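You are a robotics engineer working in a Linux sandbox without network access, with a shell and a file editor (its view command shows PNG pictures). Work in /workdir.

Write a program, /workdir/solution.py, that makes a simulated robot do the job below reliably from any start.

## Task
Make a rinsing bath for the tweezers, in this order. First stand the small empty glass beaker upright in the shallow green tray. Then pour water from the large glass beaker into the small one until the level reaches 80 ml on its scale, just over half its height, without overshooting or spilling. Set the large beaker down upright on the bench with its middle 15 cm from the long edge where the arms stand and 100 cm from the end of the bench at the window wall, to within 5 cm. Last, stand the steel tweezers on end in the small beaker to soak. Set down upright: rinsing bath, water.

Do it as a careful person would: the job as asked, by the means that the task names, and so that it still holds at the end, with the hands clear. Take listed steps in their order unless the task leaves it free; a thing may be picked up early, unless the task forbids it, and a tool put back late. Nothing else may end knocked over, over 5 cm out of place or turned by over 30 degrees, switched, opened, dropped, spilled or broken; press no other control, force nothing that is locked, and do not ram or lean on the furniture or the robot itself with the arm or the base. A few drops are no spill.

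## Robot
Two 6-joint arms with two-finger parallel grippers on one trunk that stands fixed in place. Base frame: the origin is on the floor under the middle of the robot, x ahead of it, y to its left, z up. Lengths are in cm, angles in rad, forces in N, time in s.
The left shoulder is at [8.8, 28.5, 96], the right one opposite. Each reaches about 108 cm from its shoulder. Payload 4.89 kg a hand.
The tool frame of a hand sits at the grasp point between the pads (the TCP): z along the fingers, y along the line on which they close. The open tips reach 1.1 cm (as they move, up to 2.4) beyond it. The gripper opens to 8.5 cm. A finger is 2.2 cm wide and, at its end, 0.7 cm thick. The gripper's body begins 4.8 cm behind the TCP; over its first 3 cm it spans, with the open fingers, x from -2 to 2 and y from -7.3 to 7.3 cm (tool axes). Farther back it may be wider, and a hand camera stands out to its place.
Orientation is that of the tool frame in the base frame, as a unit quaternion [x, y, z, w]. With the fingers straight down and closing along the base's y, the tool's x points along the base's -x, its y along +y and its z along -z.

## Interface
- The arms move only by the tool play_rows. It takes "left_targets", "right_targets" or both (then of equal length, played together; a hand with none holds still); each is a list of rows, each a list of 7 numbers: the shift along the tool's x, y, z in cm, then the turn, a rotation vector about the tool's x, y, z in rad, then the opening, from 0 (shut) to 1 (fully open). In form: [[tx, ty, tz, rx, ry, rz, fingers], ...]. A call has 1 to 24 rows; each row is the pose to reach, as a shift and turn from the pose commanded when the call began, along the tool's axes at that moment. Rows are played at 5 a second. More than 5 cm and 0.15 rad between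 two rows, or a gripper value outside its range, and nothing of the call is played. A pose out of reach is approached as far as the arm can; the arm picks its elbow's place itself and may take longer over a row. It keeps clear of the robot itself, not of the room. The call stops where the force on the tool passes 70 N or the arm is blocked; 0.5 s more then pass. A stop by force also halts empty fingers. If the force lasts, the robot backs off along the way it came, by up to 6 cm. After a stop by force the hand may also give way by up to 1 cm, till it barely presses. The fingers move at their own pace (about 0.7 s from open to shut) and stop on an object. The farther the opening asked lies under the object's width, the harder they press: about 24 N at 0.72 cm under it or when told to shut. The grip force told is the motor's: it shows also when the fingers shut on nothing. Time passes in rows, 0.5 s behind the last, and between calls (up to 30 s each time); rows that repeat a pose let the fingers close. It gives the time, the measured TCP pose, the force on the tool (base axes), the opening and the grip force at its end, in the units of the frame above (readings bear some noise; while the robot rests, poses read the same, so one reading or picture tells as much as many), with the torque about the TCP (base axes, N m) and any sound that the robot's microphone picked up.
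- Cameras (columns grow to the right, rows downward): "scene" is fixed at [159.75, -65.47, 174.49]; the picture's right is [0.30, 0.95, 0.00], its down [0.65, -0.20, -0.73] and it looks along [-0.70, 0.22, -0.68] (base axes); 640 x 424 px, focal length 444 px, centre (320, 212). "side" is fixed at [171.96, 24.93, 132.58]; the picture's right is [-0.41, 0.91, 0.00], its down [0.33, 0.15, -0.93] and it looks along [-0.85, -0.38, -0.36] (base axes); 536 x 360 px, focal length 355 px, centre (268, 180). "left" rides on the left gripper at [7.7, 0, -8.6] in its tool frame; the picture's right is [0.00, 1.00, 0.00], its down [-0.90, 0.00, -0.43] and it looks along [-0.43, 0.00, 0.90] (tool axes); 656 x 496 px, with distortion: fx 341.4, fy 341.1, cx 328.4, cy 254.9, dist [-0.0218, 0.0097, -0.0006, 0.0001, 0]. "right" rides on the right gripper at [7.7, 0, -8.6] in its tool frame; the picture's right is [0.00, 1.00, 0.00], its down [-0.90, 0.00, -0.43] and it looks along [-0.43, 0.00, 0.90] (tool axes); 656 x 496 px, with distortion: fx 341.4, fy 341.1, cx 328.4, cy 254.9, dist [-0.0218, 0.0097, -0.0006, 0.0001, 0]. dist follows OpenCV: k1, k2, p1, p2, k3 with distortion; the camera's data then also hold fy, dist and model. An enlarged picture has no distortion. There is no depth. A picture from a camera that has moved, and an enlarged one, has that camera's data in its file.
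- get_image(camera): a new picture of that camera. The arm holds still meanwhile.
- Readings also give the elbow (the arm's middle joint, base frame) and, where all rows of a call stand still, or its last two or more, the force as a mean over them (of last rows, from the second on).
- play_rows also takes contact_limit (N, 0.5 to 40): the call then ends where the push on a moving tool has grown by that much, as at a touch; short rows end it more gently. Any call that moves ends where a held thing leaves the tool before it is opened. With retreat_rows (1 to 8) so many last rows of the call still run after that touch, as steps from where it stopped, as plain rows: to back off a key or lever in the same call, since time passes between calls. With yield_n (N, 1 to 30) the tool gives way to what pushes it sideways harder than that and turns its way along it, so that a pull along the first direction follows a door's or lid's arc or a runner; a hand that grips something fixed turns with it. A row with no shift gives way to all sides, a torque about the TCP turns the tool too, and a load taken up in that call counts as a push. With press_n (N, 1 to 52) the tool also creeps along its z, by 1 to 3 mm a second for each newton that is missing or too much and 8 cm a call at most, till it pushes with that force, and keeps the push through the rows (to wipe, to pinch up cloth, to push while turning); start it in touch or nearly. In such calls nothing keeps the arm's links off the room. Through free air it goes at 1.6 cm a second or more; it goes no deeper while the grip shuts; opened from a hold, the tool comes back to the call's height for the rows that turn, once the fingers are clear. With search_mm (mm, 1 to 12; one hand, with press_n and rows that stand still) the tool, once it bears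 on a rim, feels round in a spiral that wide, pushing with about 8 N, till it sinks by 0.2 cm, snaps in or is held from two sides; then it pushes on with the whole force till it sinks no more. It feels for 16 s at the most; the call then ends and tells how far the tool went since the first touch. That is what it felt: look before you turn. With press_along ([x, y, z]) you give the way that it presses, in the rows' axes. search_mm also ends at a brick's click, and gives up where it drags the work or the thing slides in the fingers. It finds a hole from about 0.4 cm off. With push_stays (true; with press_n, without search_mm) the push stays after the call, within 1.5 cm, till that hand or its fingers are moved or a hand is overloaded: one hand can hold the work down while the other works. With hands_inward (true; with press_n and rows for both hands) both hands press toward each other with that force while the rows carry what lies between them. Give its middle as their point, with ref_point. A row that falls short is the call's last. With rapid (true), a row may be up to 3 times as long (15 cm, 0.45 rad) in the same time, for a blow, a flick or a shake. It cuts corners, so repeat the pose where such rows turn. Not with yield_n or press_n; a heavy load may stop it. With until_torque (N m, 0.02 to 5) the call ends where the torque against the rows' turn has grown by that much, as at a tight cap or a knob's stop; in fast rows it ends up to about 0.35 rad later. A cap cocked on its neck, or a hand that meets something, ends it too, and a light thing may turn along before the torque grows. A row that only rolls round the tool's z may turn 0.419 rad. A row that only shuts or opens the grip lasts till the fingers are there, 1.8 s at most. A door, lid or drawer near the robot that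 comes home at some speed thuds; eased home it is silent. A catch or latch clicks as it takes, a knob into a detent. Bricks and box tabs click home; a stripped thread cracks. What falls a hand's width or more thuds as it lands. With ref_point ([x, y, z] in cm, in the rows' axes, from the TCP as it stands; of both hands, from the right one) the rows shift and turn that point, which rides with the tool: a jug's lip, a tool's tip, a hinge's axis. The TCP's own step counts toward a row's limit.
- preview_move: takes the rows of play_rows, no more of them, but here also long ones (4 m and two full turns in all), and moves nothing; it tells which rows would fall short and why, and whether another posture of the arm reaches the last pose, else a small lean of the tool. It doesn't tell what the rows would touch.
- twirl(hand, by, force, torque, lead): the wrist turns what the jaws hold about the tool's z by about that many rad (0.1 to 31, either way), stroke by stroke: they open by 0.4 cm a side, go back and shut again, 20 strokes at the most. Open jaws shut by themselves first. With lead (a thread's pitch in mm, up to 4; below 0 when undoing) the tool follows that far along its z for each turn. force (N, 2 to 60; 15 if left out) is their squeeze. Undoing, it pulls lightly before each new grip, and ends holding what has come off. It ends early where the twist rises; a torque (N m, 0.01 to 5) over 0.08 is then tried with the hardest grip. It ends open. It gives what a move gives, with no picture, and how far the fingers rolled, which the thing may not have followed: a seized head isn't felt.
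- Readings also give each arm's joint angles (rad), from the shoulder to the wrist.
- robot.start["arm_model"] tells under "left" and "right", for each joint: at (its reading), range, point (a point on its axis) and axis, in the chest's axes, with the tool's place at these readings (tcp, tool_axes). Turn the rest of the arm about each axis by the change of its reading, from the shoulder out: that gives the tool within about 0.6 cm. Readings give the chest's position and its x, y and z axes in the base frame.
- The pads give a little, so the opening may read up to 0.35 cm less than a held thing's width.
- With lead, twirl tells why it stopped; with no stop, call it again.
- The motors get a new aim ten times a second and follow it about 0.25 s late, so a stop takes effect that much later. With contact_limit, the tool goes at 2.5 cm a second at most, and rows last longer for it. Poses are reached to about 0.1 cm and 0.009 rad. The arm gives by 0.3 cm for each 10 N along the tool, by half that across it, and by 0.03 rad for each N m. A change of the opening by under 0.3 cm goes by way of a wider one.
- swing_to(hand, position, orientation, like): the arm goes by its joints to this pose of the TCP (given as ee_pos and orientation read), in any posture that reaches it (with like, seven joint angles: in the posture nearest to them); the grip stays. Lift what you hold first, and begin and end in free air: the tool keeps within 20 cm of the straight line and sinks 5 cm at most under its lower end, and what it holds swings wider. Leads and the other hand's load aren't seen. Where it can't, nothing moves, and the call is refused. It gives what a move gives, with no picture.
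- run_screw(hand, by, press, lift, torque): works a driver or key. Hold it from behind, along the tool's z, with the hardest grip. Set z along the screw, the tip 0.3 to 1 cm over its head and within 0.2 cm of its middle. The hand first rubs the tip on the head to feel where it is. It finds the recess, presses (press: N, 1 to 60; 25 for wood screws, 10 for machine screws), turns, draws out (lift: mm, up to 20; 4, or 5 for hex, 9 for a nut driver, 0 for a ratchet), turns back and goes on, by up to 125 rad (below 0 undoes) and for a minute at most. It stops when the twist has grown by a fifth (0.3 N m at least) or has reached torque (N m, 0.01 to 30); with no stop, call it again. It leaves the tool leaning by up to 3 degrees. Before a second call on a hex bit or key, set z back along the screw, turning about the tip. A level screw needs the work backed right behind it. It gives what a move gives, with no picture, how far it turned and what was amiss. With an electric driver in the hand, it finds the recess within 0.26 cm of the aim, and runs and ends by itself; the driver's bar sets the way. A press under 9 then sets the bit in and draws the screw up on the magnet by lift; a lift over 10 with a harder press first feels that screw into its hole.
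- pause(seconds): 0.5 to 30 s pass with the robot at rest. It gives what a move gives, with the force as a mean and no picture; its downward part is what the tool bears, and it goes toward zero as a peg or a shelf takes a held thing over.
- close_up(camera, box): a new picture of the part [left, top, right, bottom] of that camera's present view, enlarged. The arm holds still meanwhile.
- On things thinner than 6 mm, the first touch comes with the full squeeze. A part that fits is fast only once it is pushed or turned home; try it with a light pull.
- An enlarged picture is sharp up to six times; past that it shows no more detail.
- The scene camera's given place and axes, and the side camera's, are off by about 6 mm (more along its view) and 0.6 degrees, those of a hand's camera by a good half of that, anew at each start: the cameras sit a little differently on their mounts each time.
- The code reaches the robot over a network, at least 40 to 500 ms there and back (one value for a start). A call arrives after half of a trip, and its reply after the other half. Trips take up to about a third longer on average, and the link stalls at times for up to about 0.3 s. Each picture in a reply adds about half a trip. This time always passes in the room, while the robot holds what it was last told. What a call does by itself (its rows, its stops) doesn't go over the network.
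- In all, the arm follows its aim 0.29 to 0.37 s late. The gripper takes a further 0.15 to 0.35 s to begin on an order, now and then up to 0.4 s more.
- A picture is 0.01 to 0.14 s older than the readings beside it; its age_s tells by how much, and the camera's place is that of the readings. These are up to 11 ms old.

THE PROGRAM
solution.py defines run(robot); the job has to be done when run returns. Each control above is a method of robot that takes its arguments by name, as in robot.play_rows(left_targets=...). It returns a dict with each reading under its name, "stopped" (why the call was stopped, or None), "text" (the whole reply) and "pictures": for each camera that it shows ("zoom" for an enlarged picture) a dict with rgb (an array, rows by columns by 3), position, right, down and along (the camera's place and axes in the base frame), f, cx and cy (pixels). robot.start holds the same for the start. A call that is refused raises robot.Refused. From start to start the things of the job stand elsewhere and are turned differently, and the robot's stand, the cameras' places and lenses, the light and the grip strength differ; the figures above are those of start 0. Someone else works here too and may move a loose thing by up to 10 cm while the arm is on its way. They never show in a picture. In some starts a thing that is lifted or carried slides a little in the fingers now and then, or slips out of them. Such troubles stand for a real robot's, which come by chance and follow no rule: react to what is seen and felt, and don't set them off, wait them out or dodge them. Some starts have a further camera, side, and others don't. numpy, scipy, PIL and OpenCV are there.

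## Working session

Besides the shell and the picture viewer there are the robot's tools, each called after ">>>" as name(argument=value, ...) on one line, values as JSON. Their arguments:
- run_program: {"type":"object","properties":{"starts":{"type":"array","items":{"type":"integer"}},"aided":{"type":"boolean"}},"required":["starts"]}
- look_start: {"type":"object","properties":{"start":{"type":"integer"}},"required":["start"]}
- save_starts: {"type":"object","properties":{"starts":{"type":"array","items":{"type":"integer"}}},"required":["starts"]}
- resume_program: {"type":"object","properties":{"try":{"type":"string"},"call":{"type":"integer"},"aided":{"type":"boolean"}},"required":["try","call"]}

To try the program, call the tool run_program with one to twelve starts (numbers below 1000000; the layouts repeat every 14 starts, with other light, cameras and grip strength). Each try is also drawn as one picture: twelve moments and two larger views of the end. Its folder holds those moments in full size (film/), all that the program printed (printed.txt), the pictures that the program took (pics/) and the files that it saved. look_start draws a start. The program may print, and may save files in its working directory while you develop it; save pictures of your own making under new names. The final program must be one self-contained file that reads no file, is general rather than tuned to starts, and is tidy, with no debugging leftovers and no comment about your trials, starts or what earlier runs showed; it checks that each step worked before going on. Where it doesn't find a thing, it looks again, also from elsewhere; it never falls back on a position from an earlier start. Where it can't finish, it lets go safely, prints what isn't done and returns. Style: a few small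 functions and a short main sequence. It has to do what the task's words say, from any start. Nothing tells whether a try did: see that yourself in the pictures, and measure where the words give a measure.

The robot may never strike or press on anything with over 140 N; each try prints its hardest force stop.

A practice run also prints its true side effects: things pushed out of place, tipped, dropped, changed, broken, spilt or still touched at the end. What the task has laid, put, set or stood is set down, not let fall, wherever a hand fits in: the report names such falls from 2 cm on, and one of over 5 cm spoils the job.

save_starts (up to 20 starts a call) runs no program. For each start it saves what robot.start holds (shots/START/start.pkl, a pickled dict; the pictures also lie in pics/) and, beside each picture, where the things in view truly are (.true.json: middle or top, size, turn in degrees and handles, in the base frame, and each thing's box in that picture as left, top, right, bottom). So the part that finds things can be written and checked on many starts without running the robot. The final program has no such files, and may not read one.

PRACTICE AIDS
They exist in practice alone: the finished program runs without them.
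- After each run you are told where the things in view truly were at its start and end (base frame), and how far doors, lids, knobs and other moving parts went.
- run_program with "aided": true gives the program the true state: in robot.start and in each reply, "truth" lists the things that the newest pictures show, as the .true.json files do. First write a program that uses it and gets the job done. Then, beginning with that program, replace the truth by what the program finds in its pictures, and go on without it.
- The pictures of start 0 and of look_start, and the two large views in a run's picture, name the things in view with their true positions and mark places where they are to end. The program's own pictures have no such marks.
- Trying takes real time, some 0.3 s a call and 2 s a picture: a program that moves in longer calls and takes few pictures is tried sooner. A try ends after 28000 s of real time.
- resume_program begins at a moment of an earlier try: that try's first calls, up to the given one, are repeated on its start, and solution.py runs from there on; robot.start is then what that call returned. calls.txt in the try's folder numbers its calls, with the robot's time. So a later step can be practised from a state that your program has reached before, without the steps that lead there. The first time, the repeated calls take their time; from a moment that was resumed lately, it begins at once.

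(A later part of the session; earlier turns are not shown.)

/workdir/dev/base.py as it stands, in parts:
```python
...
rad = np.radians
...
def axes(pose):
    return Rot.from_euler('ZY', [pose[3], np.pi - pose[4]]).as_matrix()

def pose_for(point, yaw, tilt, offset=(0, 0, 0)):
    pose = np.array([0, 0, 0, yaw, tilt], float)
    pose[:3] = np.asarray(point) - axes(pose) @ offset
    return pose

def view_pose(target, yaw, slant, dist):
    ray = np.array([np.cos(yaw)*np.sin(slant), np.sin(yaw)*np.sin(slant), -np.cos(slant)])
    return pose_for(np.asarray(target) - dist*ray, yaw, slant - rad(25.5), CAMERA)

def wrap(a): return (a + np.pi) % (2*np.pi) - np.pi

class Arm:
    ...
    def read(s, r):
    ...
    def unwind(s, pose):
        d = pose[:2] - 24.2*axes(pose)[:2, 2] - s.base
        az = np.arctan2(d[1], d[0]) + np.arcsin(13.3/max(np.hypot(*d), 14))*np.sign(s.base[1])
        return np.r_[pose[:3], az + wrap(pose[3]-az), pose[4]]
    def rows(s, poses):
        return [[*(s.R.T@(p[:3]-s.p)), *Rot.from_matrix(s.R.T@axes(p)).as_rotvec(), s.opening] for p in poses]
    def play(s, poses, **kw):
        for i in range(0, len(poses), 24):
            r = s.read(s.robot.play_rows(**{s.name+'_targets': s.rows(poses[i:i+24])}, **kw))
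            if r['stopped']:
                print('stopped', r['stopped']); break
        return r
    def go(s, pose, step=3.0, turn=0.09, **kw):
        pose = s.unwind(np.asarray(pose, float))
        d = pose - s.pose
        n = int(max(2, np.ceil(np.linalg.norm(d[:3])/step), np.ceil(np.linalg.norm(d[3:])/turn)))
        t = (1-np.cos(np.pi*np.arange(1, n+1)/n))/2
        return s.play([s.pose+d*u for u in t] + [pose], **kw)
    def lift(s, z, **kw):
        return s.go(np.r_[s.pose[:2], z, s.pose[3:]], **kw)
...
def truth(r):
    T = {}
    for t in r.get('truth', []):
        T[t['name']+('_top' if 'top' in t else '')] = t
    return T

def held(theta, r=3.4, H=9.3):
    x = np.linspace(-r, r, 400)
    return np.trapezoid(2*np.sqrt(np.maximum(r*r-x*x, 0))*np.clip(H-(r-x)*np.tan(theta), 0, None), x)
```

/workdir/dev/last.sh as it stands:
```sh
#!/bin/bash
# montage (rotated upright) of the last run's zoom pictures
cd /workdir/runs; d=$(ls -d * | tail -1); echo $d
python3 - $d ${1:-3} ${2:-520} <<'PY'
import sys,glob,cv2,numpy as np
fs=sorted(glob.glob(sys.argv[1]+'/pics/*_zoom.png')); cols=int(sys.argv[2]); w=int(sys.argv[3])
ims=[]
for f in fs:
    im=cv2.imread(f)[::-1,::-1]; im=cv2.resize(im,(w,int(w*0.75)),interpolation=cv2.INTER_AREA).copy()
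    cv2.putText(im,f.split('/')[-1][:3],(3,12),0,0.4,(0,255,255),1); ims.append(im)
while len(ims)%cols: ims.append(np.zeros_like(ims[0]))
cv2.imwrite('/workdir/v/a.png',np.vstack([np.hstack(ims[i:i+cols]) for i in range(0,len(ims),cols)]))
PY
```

View /workdir/v/a.png

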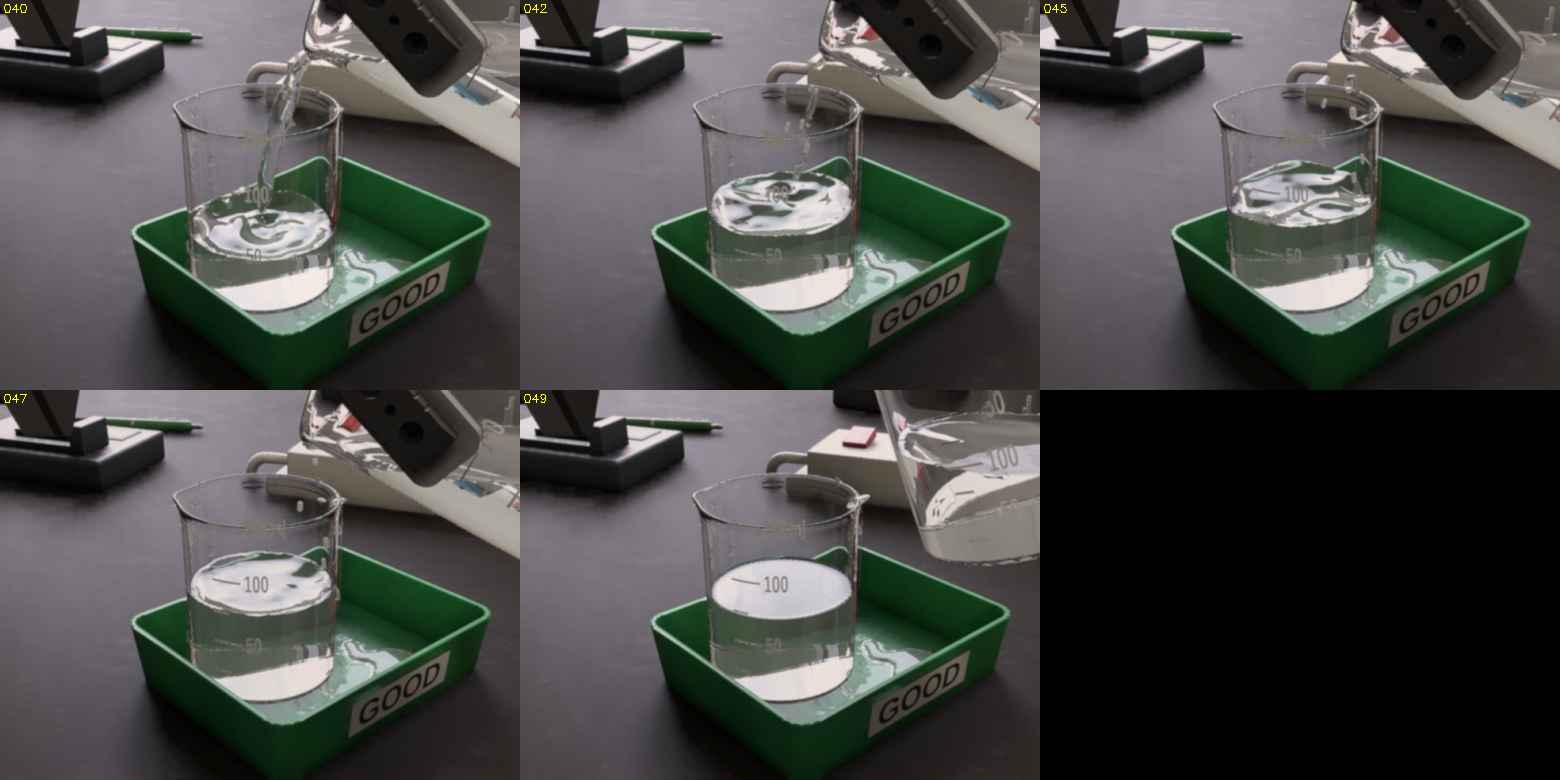

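```bash
cd /workdir/dev && cat > e3.py <<'EOF'
def run(robot):
    L = Arm(robot, 'left'); R = Arm(robot, 'right'); L.opening = 0.7; R.opening = 1
    s = np.array([59.0, -10.8, 78.9]); lean = rad(20)
    yaw = rad(90); h = np.array([np.cos(yaw), np.sin(yaw), 0])
    lip = axes([0, 0, 0, 0, lean]).T @ [3.9, 0, 3.2]
    def at(theta):
        a = np.interp(theta, [0, rad(48)], [-1.5, 2.85+OFF])
        t = max(theta, rad(48))
        z = 82.4 + (CLEAR-0.35+(2.85+OFF)*np.cos(t))/np.sin(t) + np.interp(theta, [0, rad(48)], [3.0, 0])
        return pose_for(np.r_[(s + (a-2.85)*h)[:2], z], yaw, lean-theta, lip)
    box = [228, 160, 468, 330]
    L.go(at(0), step=1)
    L.play([at(rad(a)) for a in 47*np.sin(np.linspace(0.1, np.pi/2, 20))])
    robot.close_up(camera='right', box=box)
    for seq in SEQS:
        r = L.play([at(rad(a)) for a in seq])
        robot.close_up(camera='right', box=box)
        print(r['time'], np.degrees(lean-L.pose[4]).round(2))
    L.play([at(rad(a)) for a in np.linspace(SEQS[-1][-1], 0, 16)])
    robot.close_up(camera='right', box=box)
    L.go(np.r_[60, 12, 95, L.pose[3:]], step=2)
    for yw, sl in ((20, 40), (60, 55), (110, 60), (110, 25)):
        R.go(view_pose([s[0], s[1], 80], rad(yw), rad(sl), 26))
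        robot.close_up(camera='right', box=box)
EOF
cat > p.py <<'EOF'
OFF, CLEAR = 0.6, 0.7
SEQS = [list(np.linspace(48, 63, 12))+[63]*12, [63]*12, [64, 65]+[65]*20, [66, 67]+[67]*20, [68]*22]
EOF
cat base.py p.py e3.py > ../solution.py
```

```text
(no output)
```

>>> resume_program(try="004_start3", call=27)

```text
start 3: the program ran to its end; ended at 156 s after 24 calls; force stops 0; side effects: spilled 83 ml or g; good tray was pushed out of place; water beaker is still touched; something was spilt; picture: runs/006_start3/film.png
truly, at the start (base frame, cm): small rinsing beaker middle [47.4, 20.8, 78.5], turned -84.0 degrees; good cell tray top [59.0, -10.9, 75.2], turned -27.0 degrees; water beaker middle [58.4, 16.9, 79.7], turned -162.0 degrees; bench back strip top [51.0, -60.0, 75.0], turned 90.0 degrees; steel tweezers middle [46.2, -53.4, 75.4], turned 25.0 degrees; blue sponge bowl middle [65.2, 32.0, 78.4], turned 90.0 degrees; sliding cell contact middle [76.2, 20.3, 78.5], slid to 0.0 (shut 0.0, open 1.5); good cell tray middle [59.0, -10.9, 76.3], turned -27.0 degrees; sponge middle [52.0, 37.0, 76.6]; load test key middle [80.2, 19.0, 77.8], slid to -0.0 (shut 0.0, open 0.3); cell tester middle [78.2, 15.7, 77.1], turned 90.0 degrees
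truly, at the end (base frame, cm): small rinsing beaker middle [61.0, 0.5, 79.8], turned -67.0 degrees; good cell tray top [61.8, -0.8, 75.2], turned -17.0 degrees; water beaker middle [60.1, 12.0, 93.4], turned -90.0 degrees; bench back strip top [51.0, -60.0, 75.0], turned 90.0 degrees; good cell tray middle [61.8, -0.8, 76.3], turned -17.0 degrees; sliding cell contact middle [76.2, 20.3, 78.5], slid to 0.0 (shut 0.0, open 1.5); cell tester middle [78.2, 15.7, 77.1], turned 90.0 degrees; blue sponge bowl middle [65.2, 32.0, 78.4], turned 90.0 degrees; load test key middle [80.2, 19.0, 77.8], slid to -0.0 (shut 0.0, open 0.3); power strip switch middle [80.5, -5.0, 78.5], turned to 12.0 degrees (shut -12.0, open 12.0); iron plug middle [80.5, -24.5, 79.6], turned 90.0 degrees; lithium cell middle [78.0, 28.2, 76.3], turned 180.0 degrees; lithium cell middle [78.0, 30.8, 76.3], turned 180.0 degrees; sponge middle [52.0, 37.0, 76.6]; aluminium heat sink middle [69.5, -39.5, 76.4], turned 102.0 degrees; lithium cell middle [78.0, 33.4, 76.3], turned 180.0 degrees
truly, parts that move: sliding cell contact slides from 0 (shut) to 15 (open) mm: 0 at the start, 0 to 0 on the way, 0 at the end; load test key slides from 0 (shut) to 3 (open) mm: -0 at the start, -0 to -0 on the way, -0 at the end; power strip switch turns from -12 (shut) to 12 (open) degrees: 12 at the start, 12 to 12 on the way, 12 at the end
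118.1 62.97
121.3 62.97
126.6 65.08
131.8 67.0
137.0 67.98
```

```bash
cd /workdir/dev; ./last.sh 4 480
```

```text
006_start3
```

View /workdir/v/a.png

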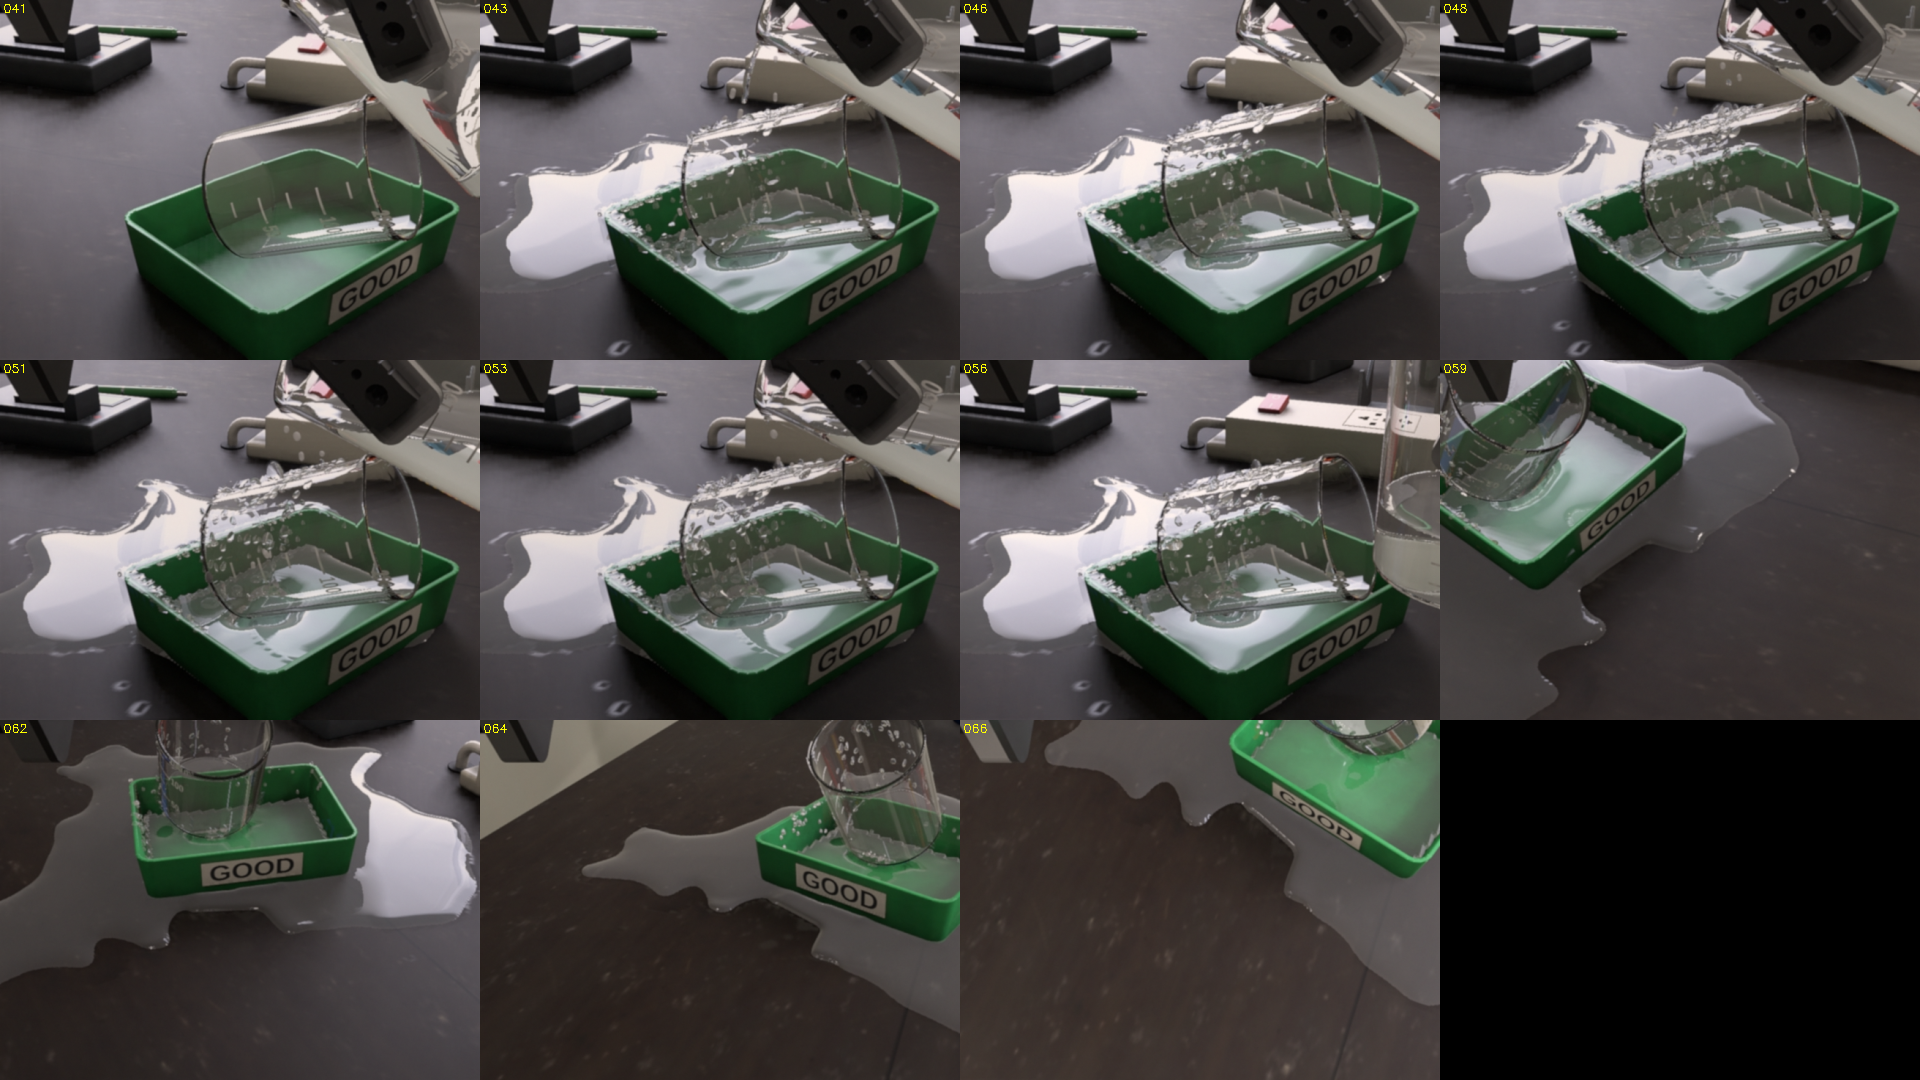

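```bash
cd /workdir/dev
python3 - <<'EOF'
s=open('e3.py').read()
s=s.replace("    L.go(at(0), step=1)\n","    L.go(np.r_[at(0)[:2], L.pose[2:]], step=1); L.go(at(0), step=1)\n")
s=s.replace("    L.go(np.r_[60, 12, 95, L.pose[3:]], step=2)\n","    L.lift(93, step=1.5); L.go(np.r_[60, 14, 93, L.pose[3:]], step=2.5)\n")
open('e3.py','w').write(s)
EOF
cat base.py p.py e3.py > ../solution.py
```

```text
(no output)
```

>>> resume_program(try="004_start3", call=27)

```text
start 3: the program ran to its end; ended at 159 s after 26 calls; force stops 0; side effects: water beaker is still touched; picture: runs/007_start3/film.png
truly, at the start (base frame, cm): small rinsing beaker middle [47.4, 20.8, 78.5], turned -84.0 degrees; good cell tray top [59.0, -10.9, 75.2], turned -27.0 degrees; water beaker middle [58.4, 16.9, 79.7], turned -162.0 degrees; bench back strip top [51.0, -60.0, 75.0], turned 90.0 degrees; steel tweezers middle [46.2, -53.4, 75.4], turned 25.0 degrees; blue sponge bowl middle [65.2, 32.0, 78.4], turned 90.0 degrees; sliding cell contact middle [76.2, 20.3, 78.5], slid to 0.0 (shut 0.0, open 1.5); good cell tray middle [59.0, -10.9, 76.3], turned -27.0 degrees; sponge middle [52.0, 37.0, 76.6]; load test key middle [80.2, 19.0, 77.8], slid to -0.0 (shut 0.0, open 0.3); cell tester middle [78.2, 15.7, 77.1], turned 90.0 degrees
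truly, at the end (base frame, cm): small rinsing beaker middle [59.0, -10.8, 78.9], turned -84.0 degrees; good cell tray top [59.0, -10.9, 75.2], turned -27.0 degrees; water beaker middle [60.2, 13.9, 91.2], turned -90.0 degrees; bench back strip top [51.0, -60.0, 75.0], turned 90.0 degrees; good cell tray middle [59.0, -10.9, 76.3], turned -27.0 degrees; sliding cell contact middle [76.2, 20.3, 78.5], slid to 0.0 (shut 0.0, open 1.5); blue sponge bowl middle [65.2, 32.0, 78.4], turned 90.0 degrees; cell tester middle [78.2, 15.7, 77.1], turned 90.0 degrees; load test key middle [80.2, 19.0, 77.8], slid to -0.0 (shut 0.0, open 0.3); iron plug middle [80.5, -24.5, 79.6], turned 90.0 degrees; power strip switch middle [80.5, -5.0, 78.5], turned to 12.0 degrees (shut -12.0, open 12.0); lithium cell middle [78.0, 28.2, 76.3], turned 180.0 degrees; sponge middle [52.0, 37.0, 76.6]; lithium cell middle [78.0, 30.8, 76.3], turned 180.0 degrees; lithium cell middle [78.0, 33.4, 76.3], turned 180.0 degrees; aluminium heat sink middle [69.5, -39.5, 76.4], turned 102.0 degrees
truly, parts that move: sliding cell contact slides from 0 (shut) to 15 (open) mm: 0 at the start, 0 to 0 on the way, 0 at the end; load test key slides from 0 (shut) to 3 (open) mm: -0 at the start, -0 to -0 on the way, -0 at the end; power strip switch turns from -12 (shut) to 12 (open) degrees: 12 at the start, 12 to 12 on the way, 12 at the end
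119.6 62.97
122.8 63.26
128.0 64.82
133.3 66.82
138.5 68.16
```

```bash
cd /workdir/dev; ./last.sh 4 480
```

```text
007_start3
```

View /workdir/v/a.png

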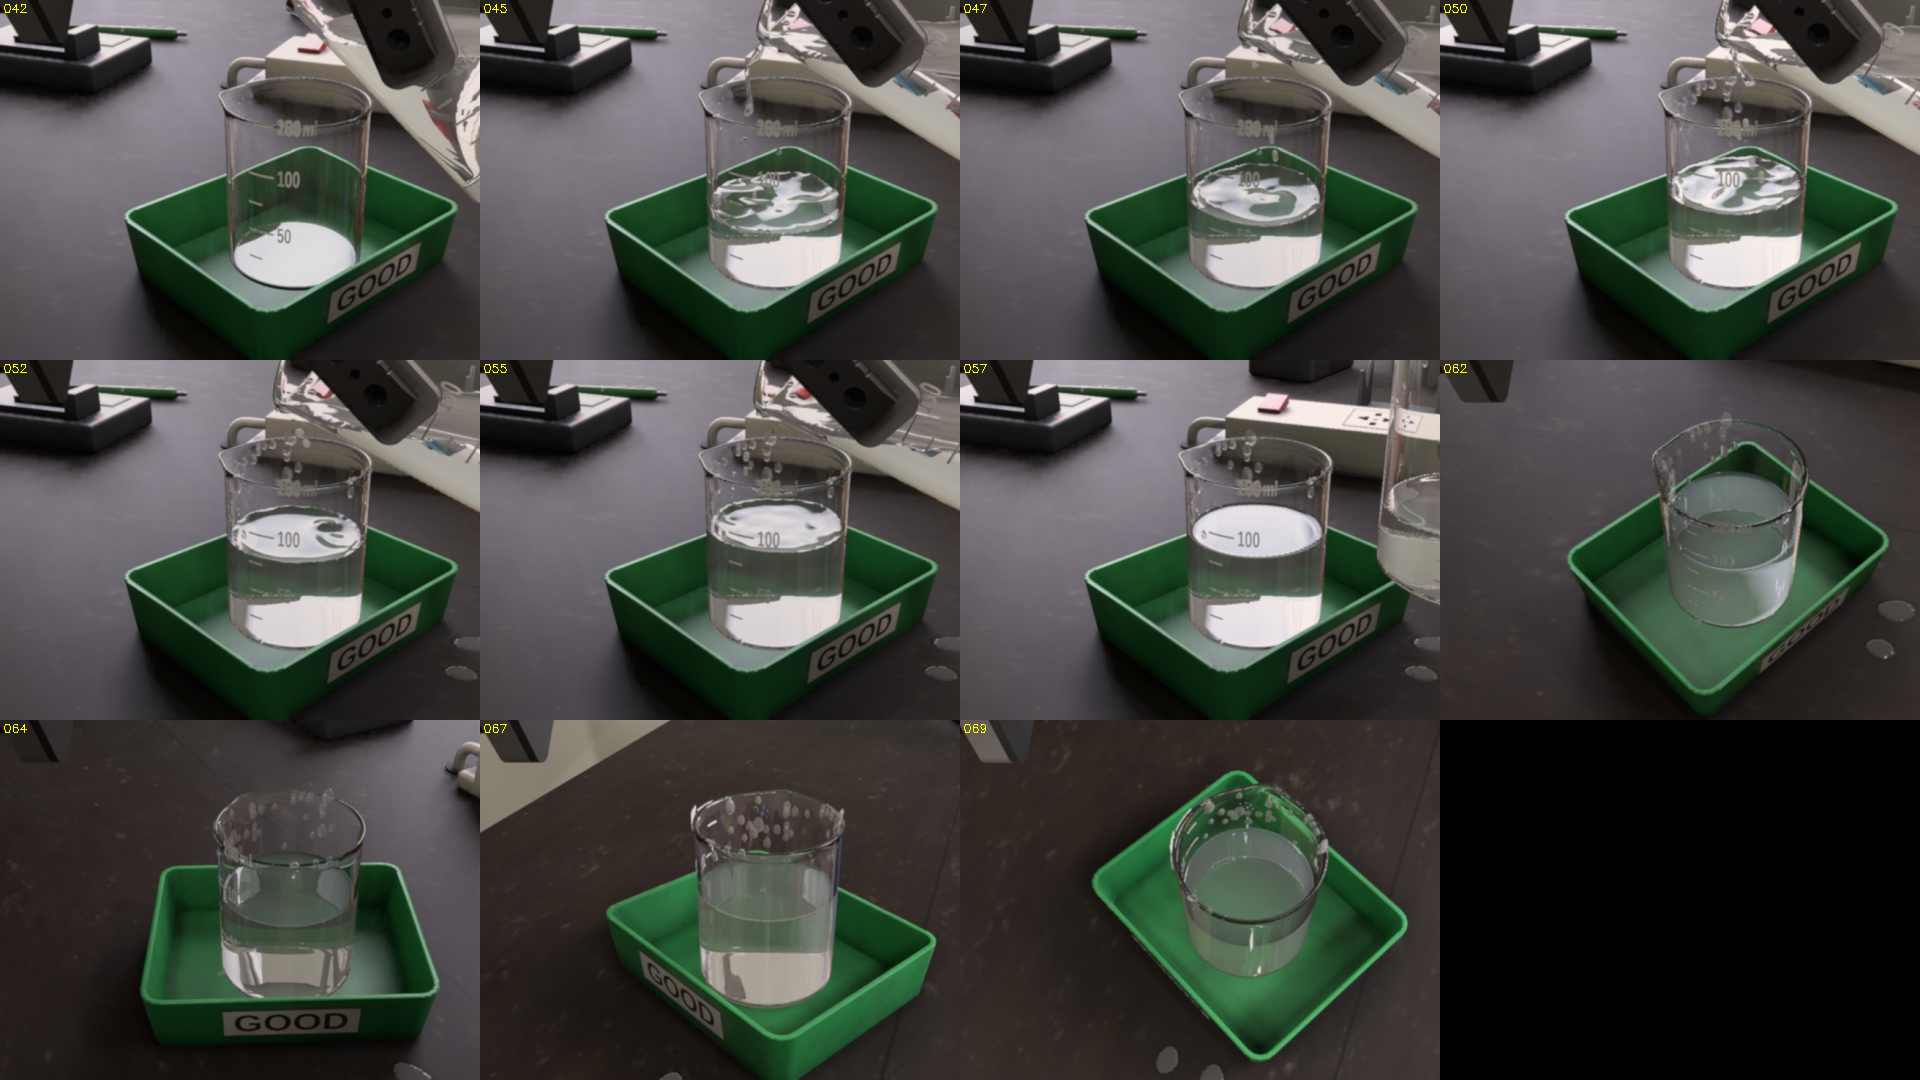

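```bash
cd /workdir/dev
cat > util.py <<'EOF'
import numpy as np, cv2, json
def load(f):
    p = json.load(open(f[:-4]+'.json'))
    p = {k: np.array(v) if isinstance(v, list) else v for k, v in p.items()}
    p['rgb'] = cv2.imread(f)[..., ::-1].copy()
    return p
def project(pic, pts):
    d = np.asarray(pts, float) - pic['position']
    z = d @ pic['along']
    x, y = d @ pic['right']/z, d @ pic['down']/z
    k1, k2, p1, p2, k3 = pic.get('dist', np.zeros(5))
    r2 = x*x+y*y
    k = 1+r2*(k1+r2*(k2+r2*k3))
    x, y = x*k+2*p1*x*y+p2*(r2+2*x*x), y*k+p1*(r2+2*y*y)+2*p2*x*y
    return np.stack([pic['cx']+pic['f']*x, pic['cy']+pic.get('fy', pic['f'])*y], -1)
def sample(img, uv):
    return cv2.remap(img, uv[..., 0].astype('f4'), uv[..., 1].astype('f4'), cv2.INTER_LINEAR)
EOF
cat > t1.py <<'EOF'
from util import *
from scipy import ndimage as ni, optimize as op
def ring(c, r, a): return np.stack(np.broadcast_arrays(c[0]+r*np.cos(a), c[1]+r*np.sin(a), c[2]+0*a), -1)
p = load('/workdir/runs/007_start3/pics/057_zoom.png'); print({k:v for k,v in p.items() if k!='rgb'})
g = cv2.cvtColor(p['rgb'], cv2.COLOR_RGB2GRAY).astype('f4')
e = ni.gaussian_gradient_magnitude(g, 1.5); e = np.minimum(e, 6)
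a = np.linspace(0, 2*np.pi, 180)
best = max(((sample(e, project(p, ring((59+dx, -10.8+dy, 82.3+dz), 2.83, a))[None]).mean(), dx, dy, dz) for dx in [0] for dy in np.arange(-.8,.8,.03) for dz in np.arange(-.8,.8,.03)))
print(best)
c = np.array([59, -10.8+best[2], 82.3+best[3]])
outs=[]
for f in ('007_start3/pics/042', '007_start3/pics/057', '004_start3/pics/092'):
    q = load(f'/workdir/runs/{f}_zoom.png')
    ang = np.radians(200)+np.linspace(-1.3, 1.3, 260)
    zs = np.linspace(0.6, -7.2, 781)
    pts = np.stack(np.broadcast_arrays(c[0]+2.78*np.cos(ang)[None], c[1]+2.78*np.sin(ang)[None], c[2]+zs[:, None]), -1)
    u = sample(q['rgb'], project(q, pts)); u = cv2.resize(u, None, fx=2, fy=1).copy()
    for k in range(0, 15):
        y = int(60+k*50); cv2.line(u, (0, y), (25, y), (255, 255, 0)); cv2.putText(u, f'{k/2}', (27, y+4), 0, 0.4, (255, 255, 0))
    outs.append(u)
cv2.imwrite('/workdir/v/a.png', np.hstack(outs)[..., ::-1])
EOF
python3 t1.py
```

```text
{'position': array([ 36.83, -18.61,  90.99]), 'right': array([-0.3414,  0.9399, -0.0038]), 'down': array([0.3972, 0.1479, 0.9057]), 'along': array([ 0.8519,  0.3078, -0.4238]), 'f': 929.5, 'cx': 274.0, 'cy': 277.7, 'age_s': 0.126}
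(np.float32(4.9761677), 0, np.float64(-0.4399999999999997), np.float64(0.2500000000000009))
```

View /workdir/v/a.png

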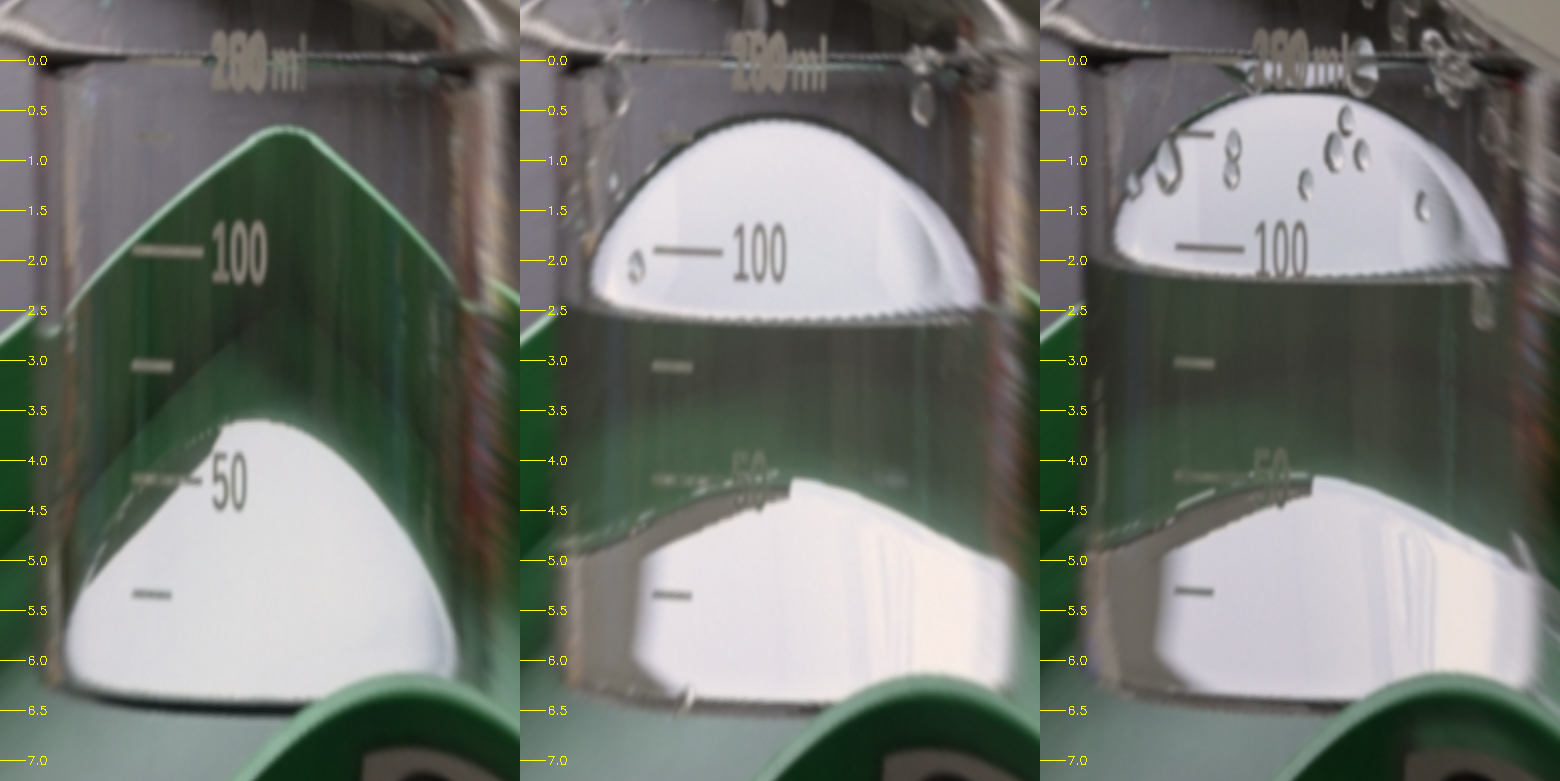

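```bash
cd /workdir/dev
cat > e4.py <<'EOF'
def both(robot, arms, poses, step=4.0, turn=0.11):
    poses = [a.unwind(np.asarray(p, float)) for a, p in zip(arms, poses)]
    ds = [p - a.pose for a, p in zip(arms, poses)]
    n = int(min(22, max(3, *[np.ceil(max(np.linalg.norm(d[:3])/step, np.linalg.norm(d[3:])/turn)*1.3) for d in ds])))
    t = np.r_[(1-np.cos(np.pi*np.arange(1, n+1)/n))/2, 1, 1]
    r = robot.play_rows(rapid=True, **{a.name+'_targets': a.rows([a.pose+d*u for u in t]) for a, d in zip(arms, ds)})
    if r['stopped']: print(r['stopped'])
    for a in arms: a.read(r)

def run(robot):
    T = truth(robot.start)
    L = Arm(robot, 'left'); R = Arm(robot, 'right')
    log = {}
    def snap(name, cam, box=None):
        r = robot.get_image(camera=cam) if box is None else robot.close_up(camera=cam, box=box)
        T.update(truth(r))
        log[name] = r['pictures']['zoom' if box else cam]
    for c in ('left', 'right'): log['start_'+c] = robot.start['pictures'][c]
    both(robot, (L, R), [view_pose([47, y, 75], 0, 0, 55) for y in (38, -38)])
    for c in ('left', 'right'): snap('over_'+c, c)
    top = T['bench back strip_top']['top']; edge, end = top[0]-13, top[1]+135
    for i, yaw in enumerate((rad(-70), rad(20))):
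        both(robot, (L, R), [view_pose([edge+16, end-62, 75], yaw, rad(15), 42), view_pose([edge+16, end-118, 75], -yaw*0.7, rad(15), 42)])
        for c in ('left', 'right'): snap(f'work{i}_'+c, c)
    s = np.array(T['small rinsing beaker']['centre']); b = np.array(T['water beaker']['centre'])
    tw = T['steel tweezers']; t = np.array(tw['centre'])
    yaw = np.arctan2(*(b-s)[1::-1])
    if abs(wrap(yaw+0.5)) > np.pi/2: yaw += np.pi
    both(robot, (L, R), [[s[0], s[1], 91, yaw, 0], [t[0], t[1], 90, rad(tw['yaw']), rad(-25)]])
    snap('small', 'left'); snap('small_z', 'left', [208, 70, 448, 300]); snap('tw', 'right')
    both(robot, (L, R), [view_pose([b[0], b[1], 84.5], yaw, rad(8), 20), [t[0], t[1], 100, 0, 0]])
    snap('large_top', 'left'); snap('large_top_z', 'left', [228, 170, 428, 340])
    spout = rad(T['water beaker']['yaw']+180)
    both(robot, (L,), [[b[0], b[1], 93, spout, rad(20)]])
    snap('large', 'left'); snap('large_z', 'left', [208, 30, 448, 280])
    log['truth'] = T
    pickle.dump(log, open('log.pkl', 'wb'))
EOF
cat base.py e4.py > ../solution.py
```

```text
(no output)
```

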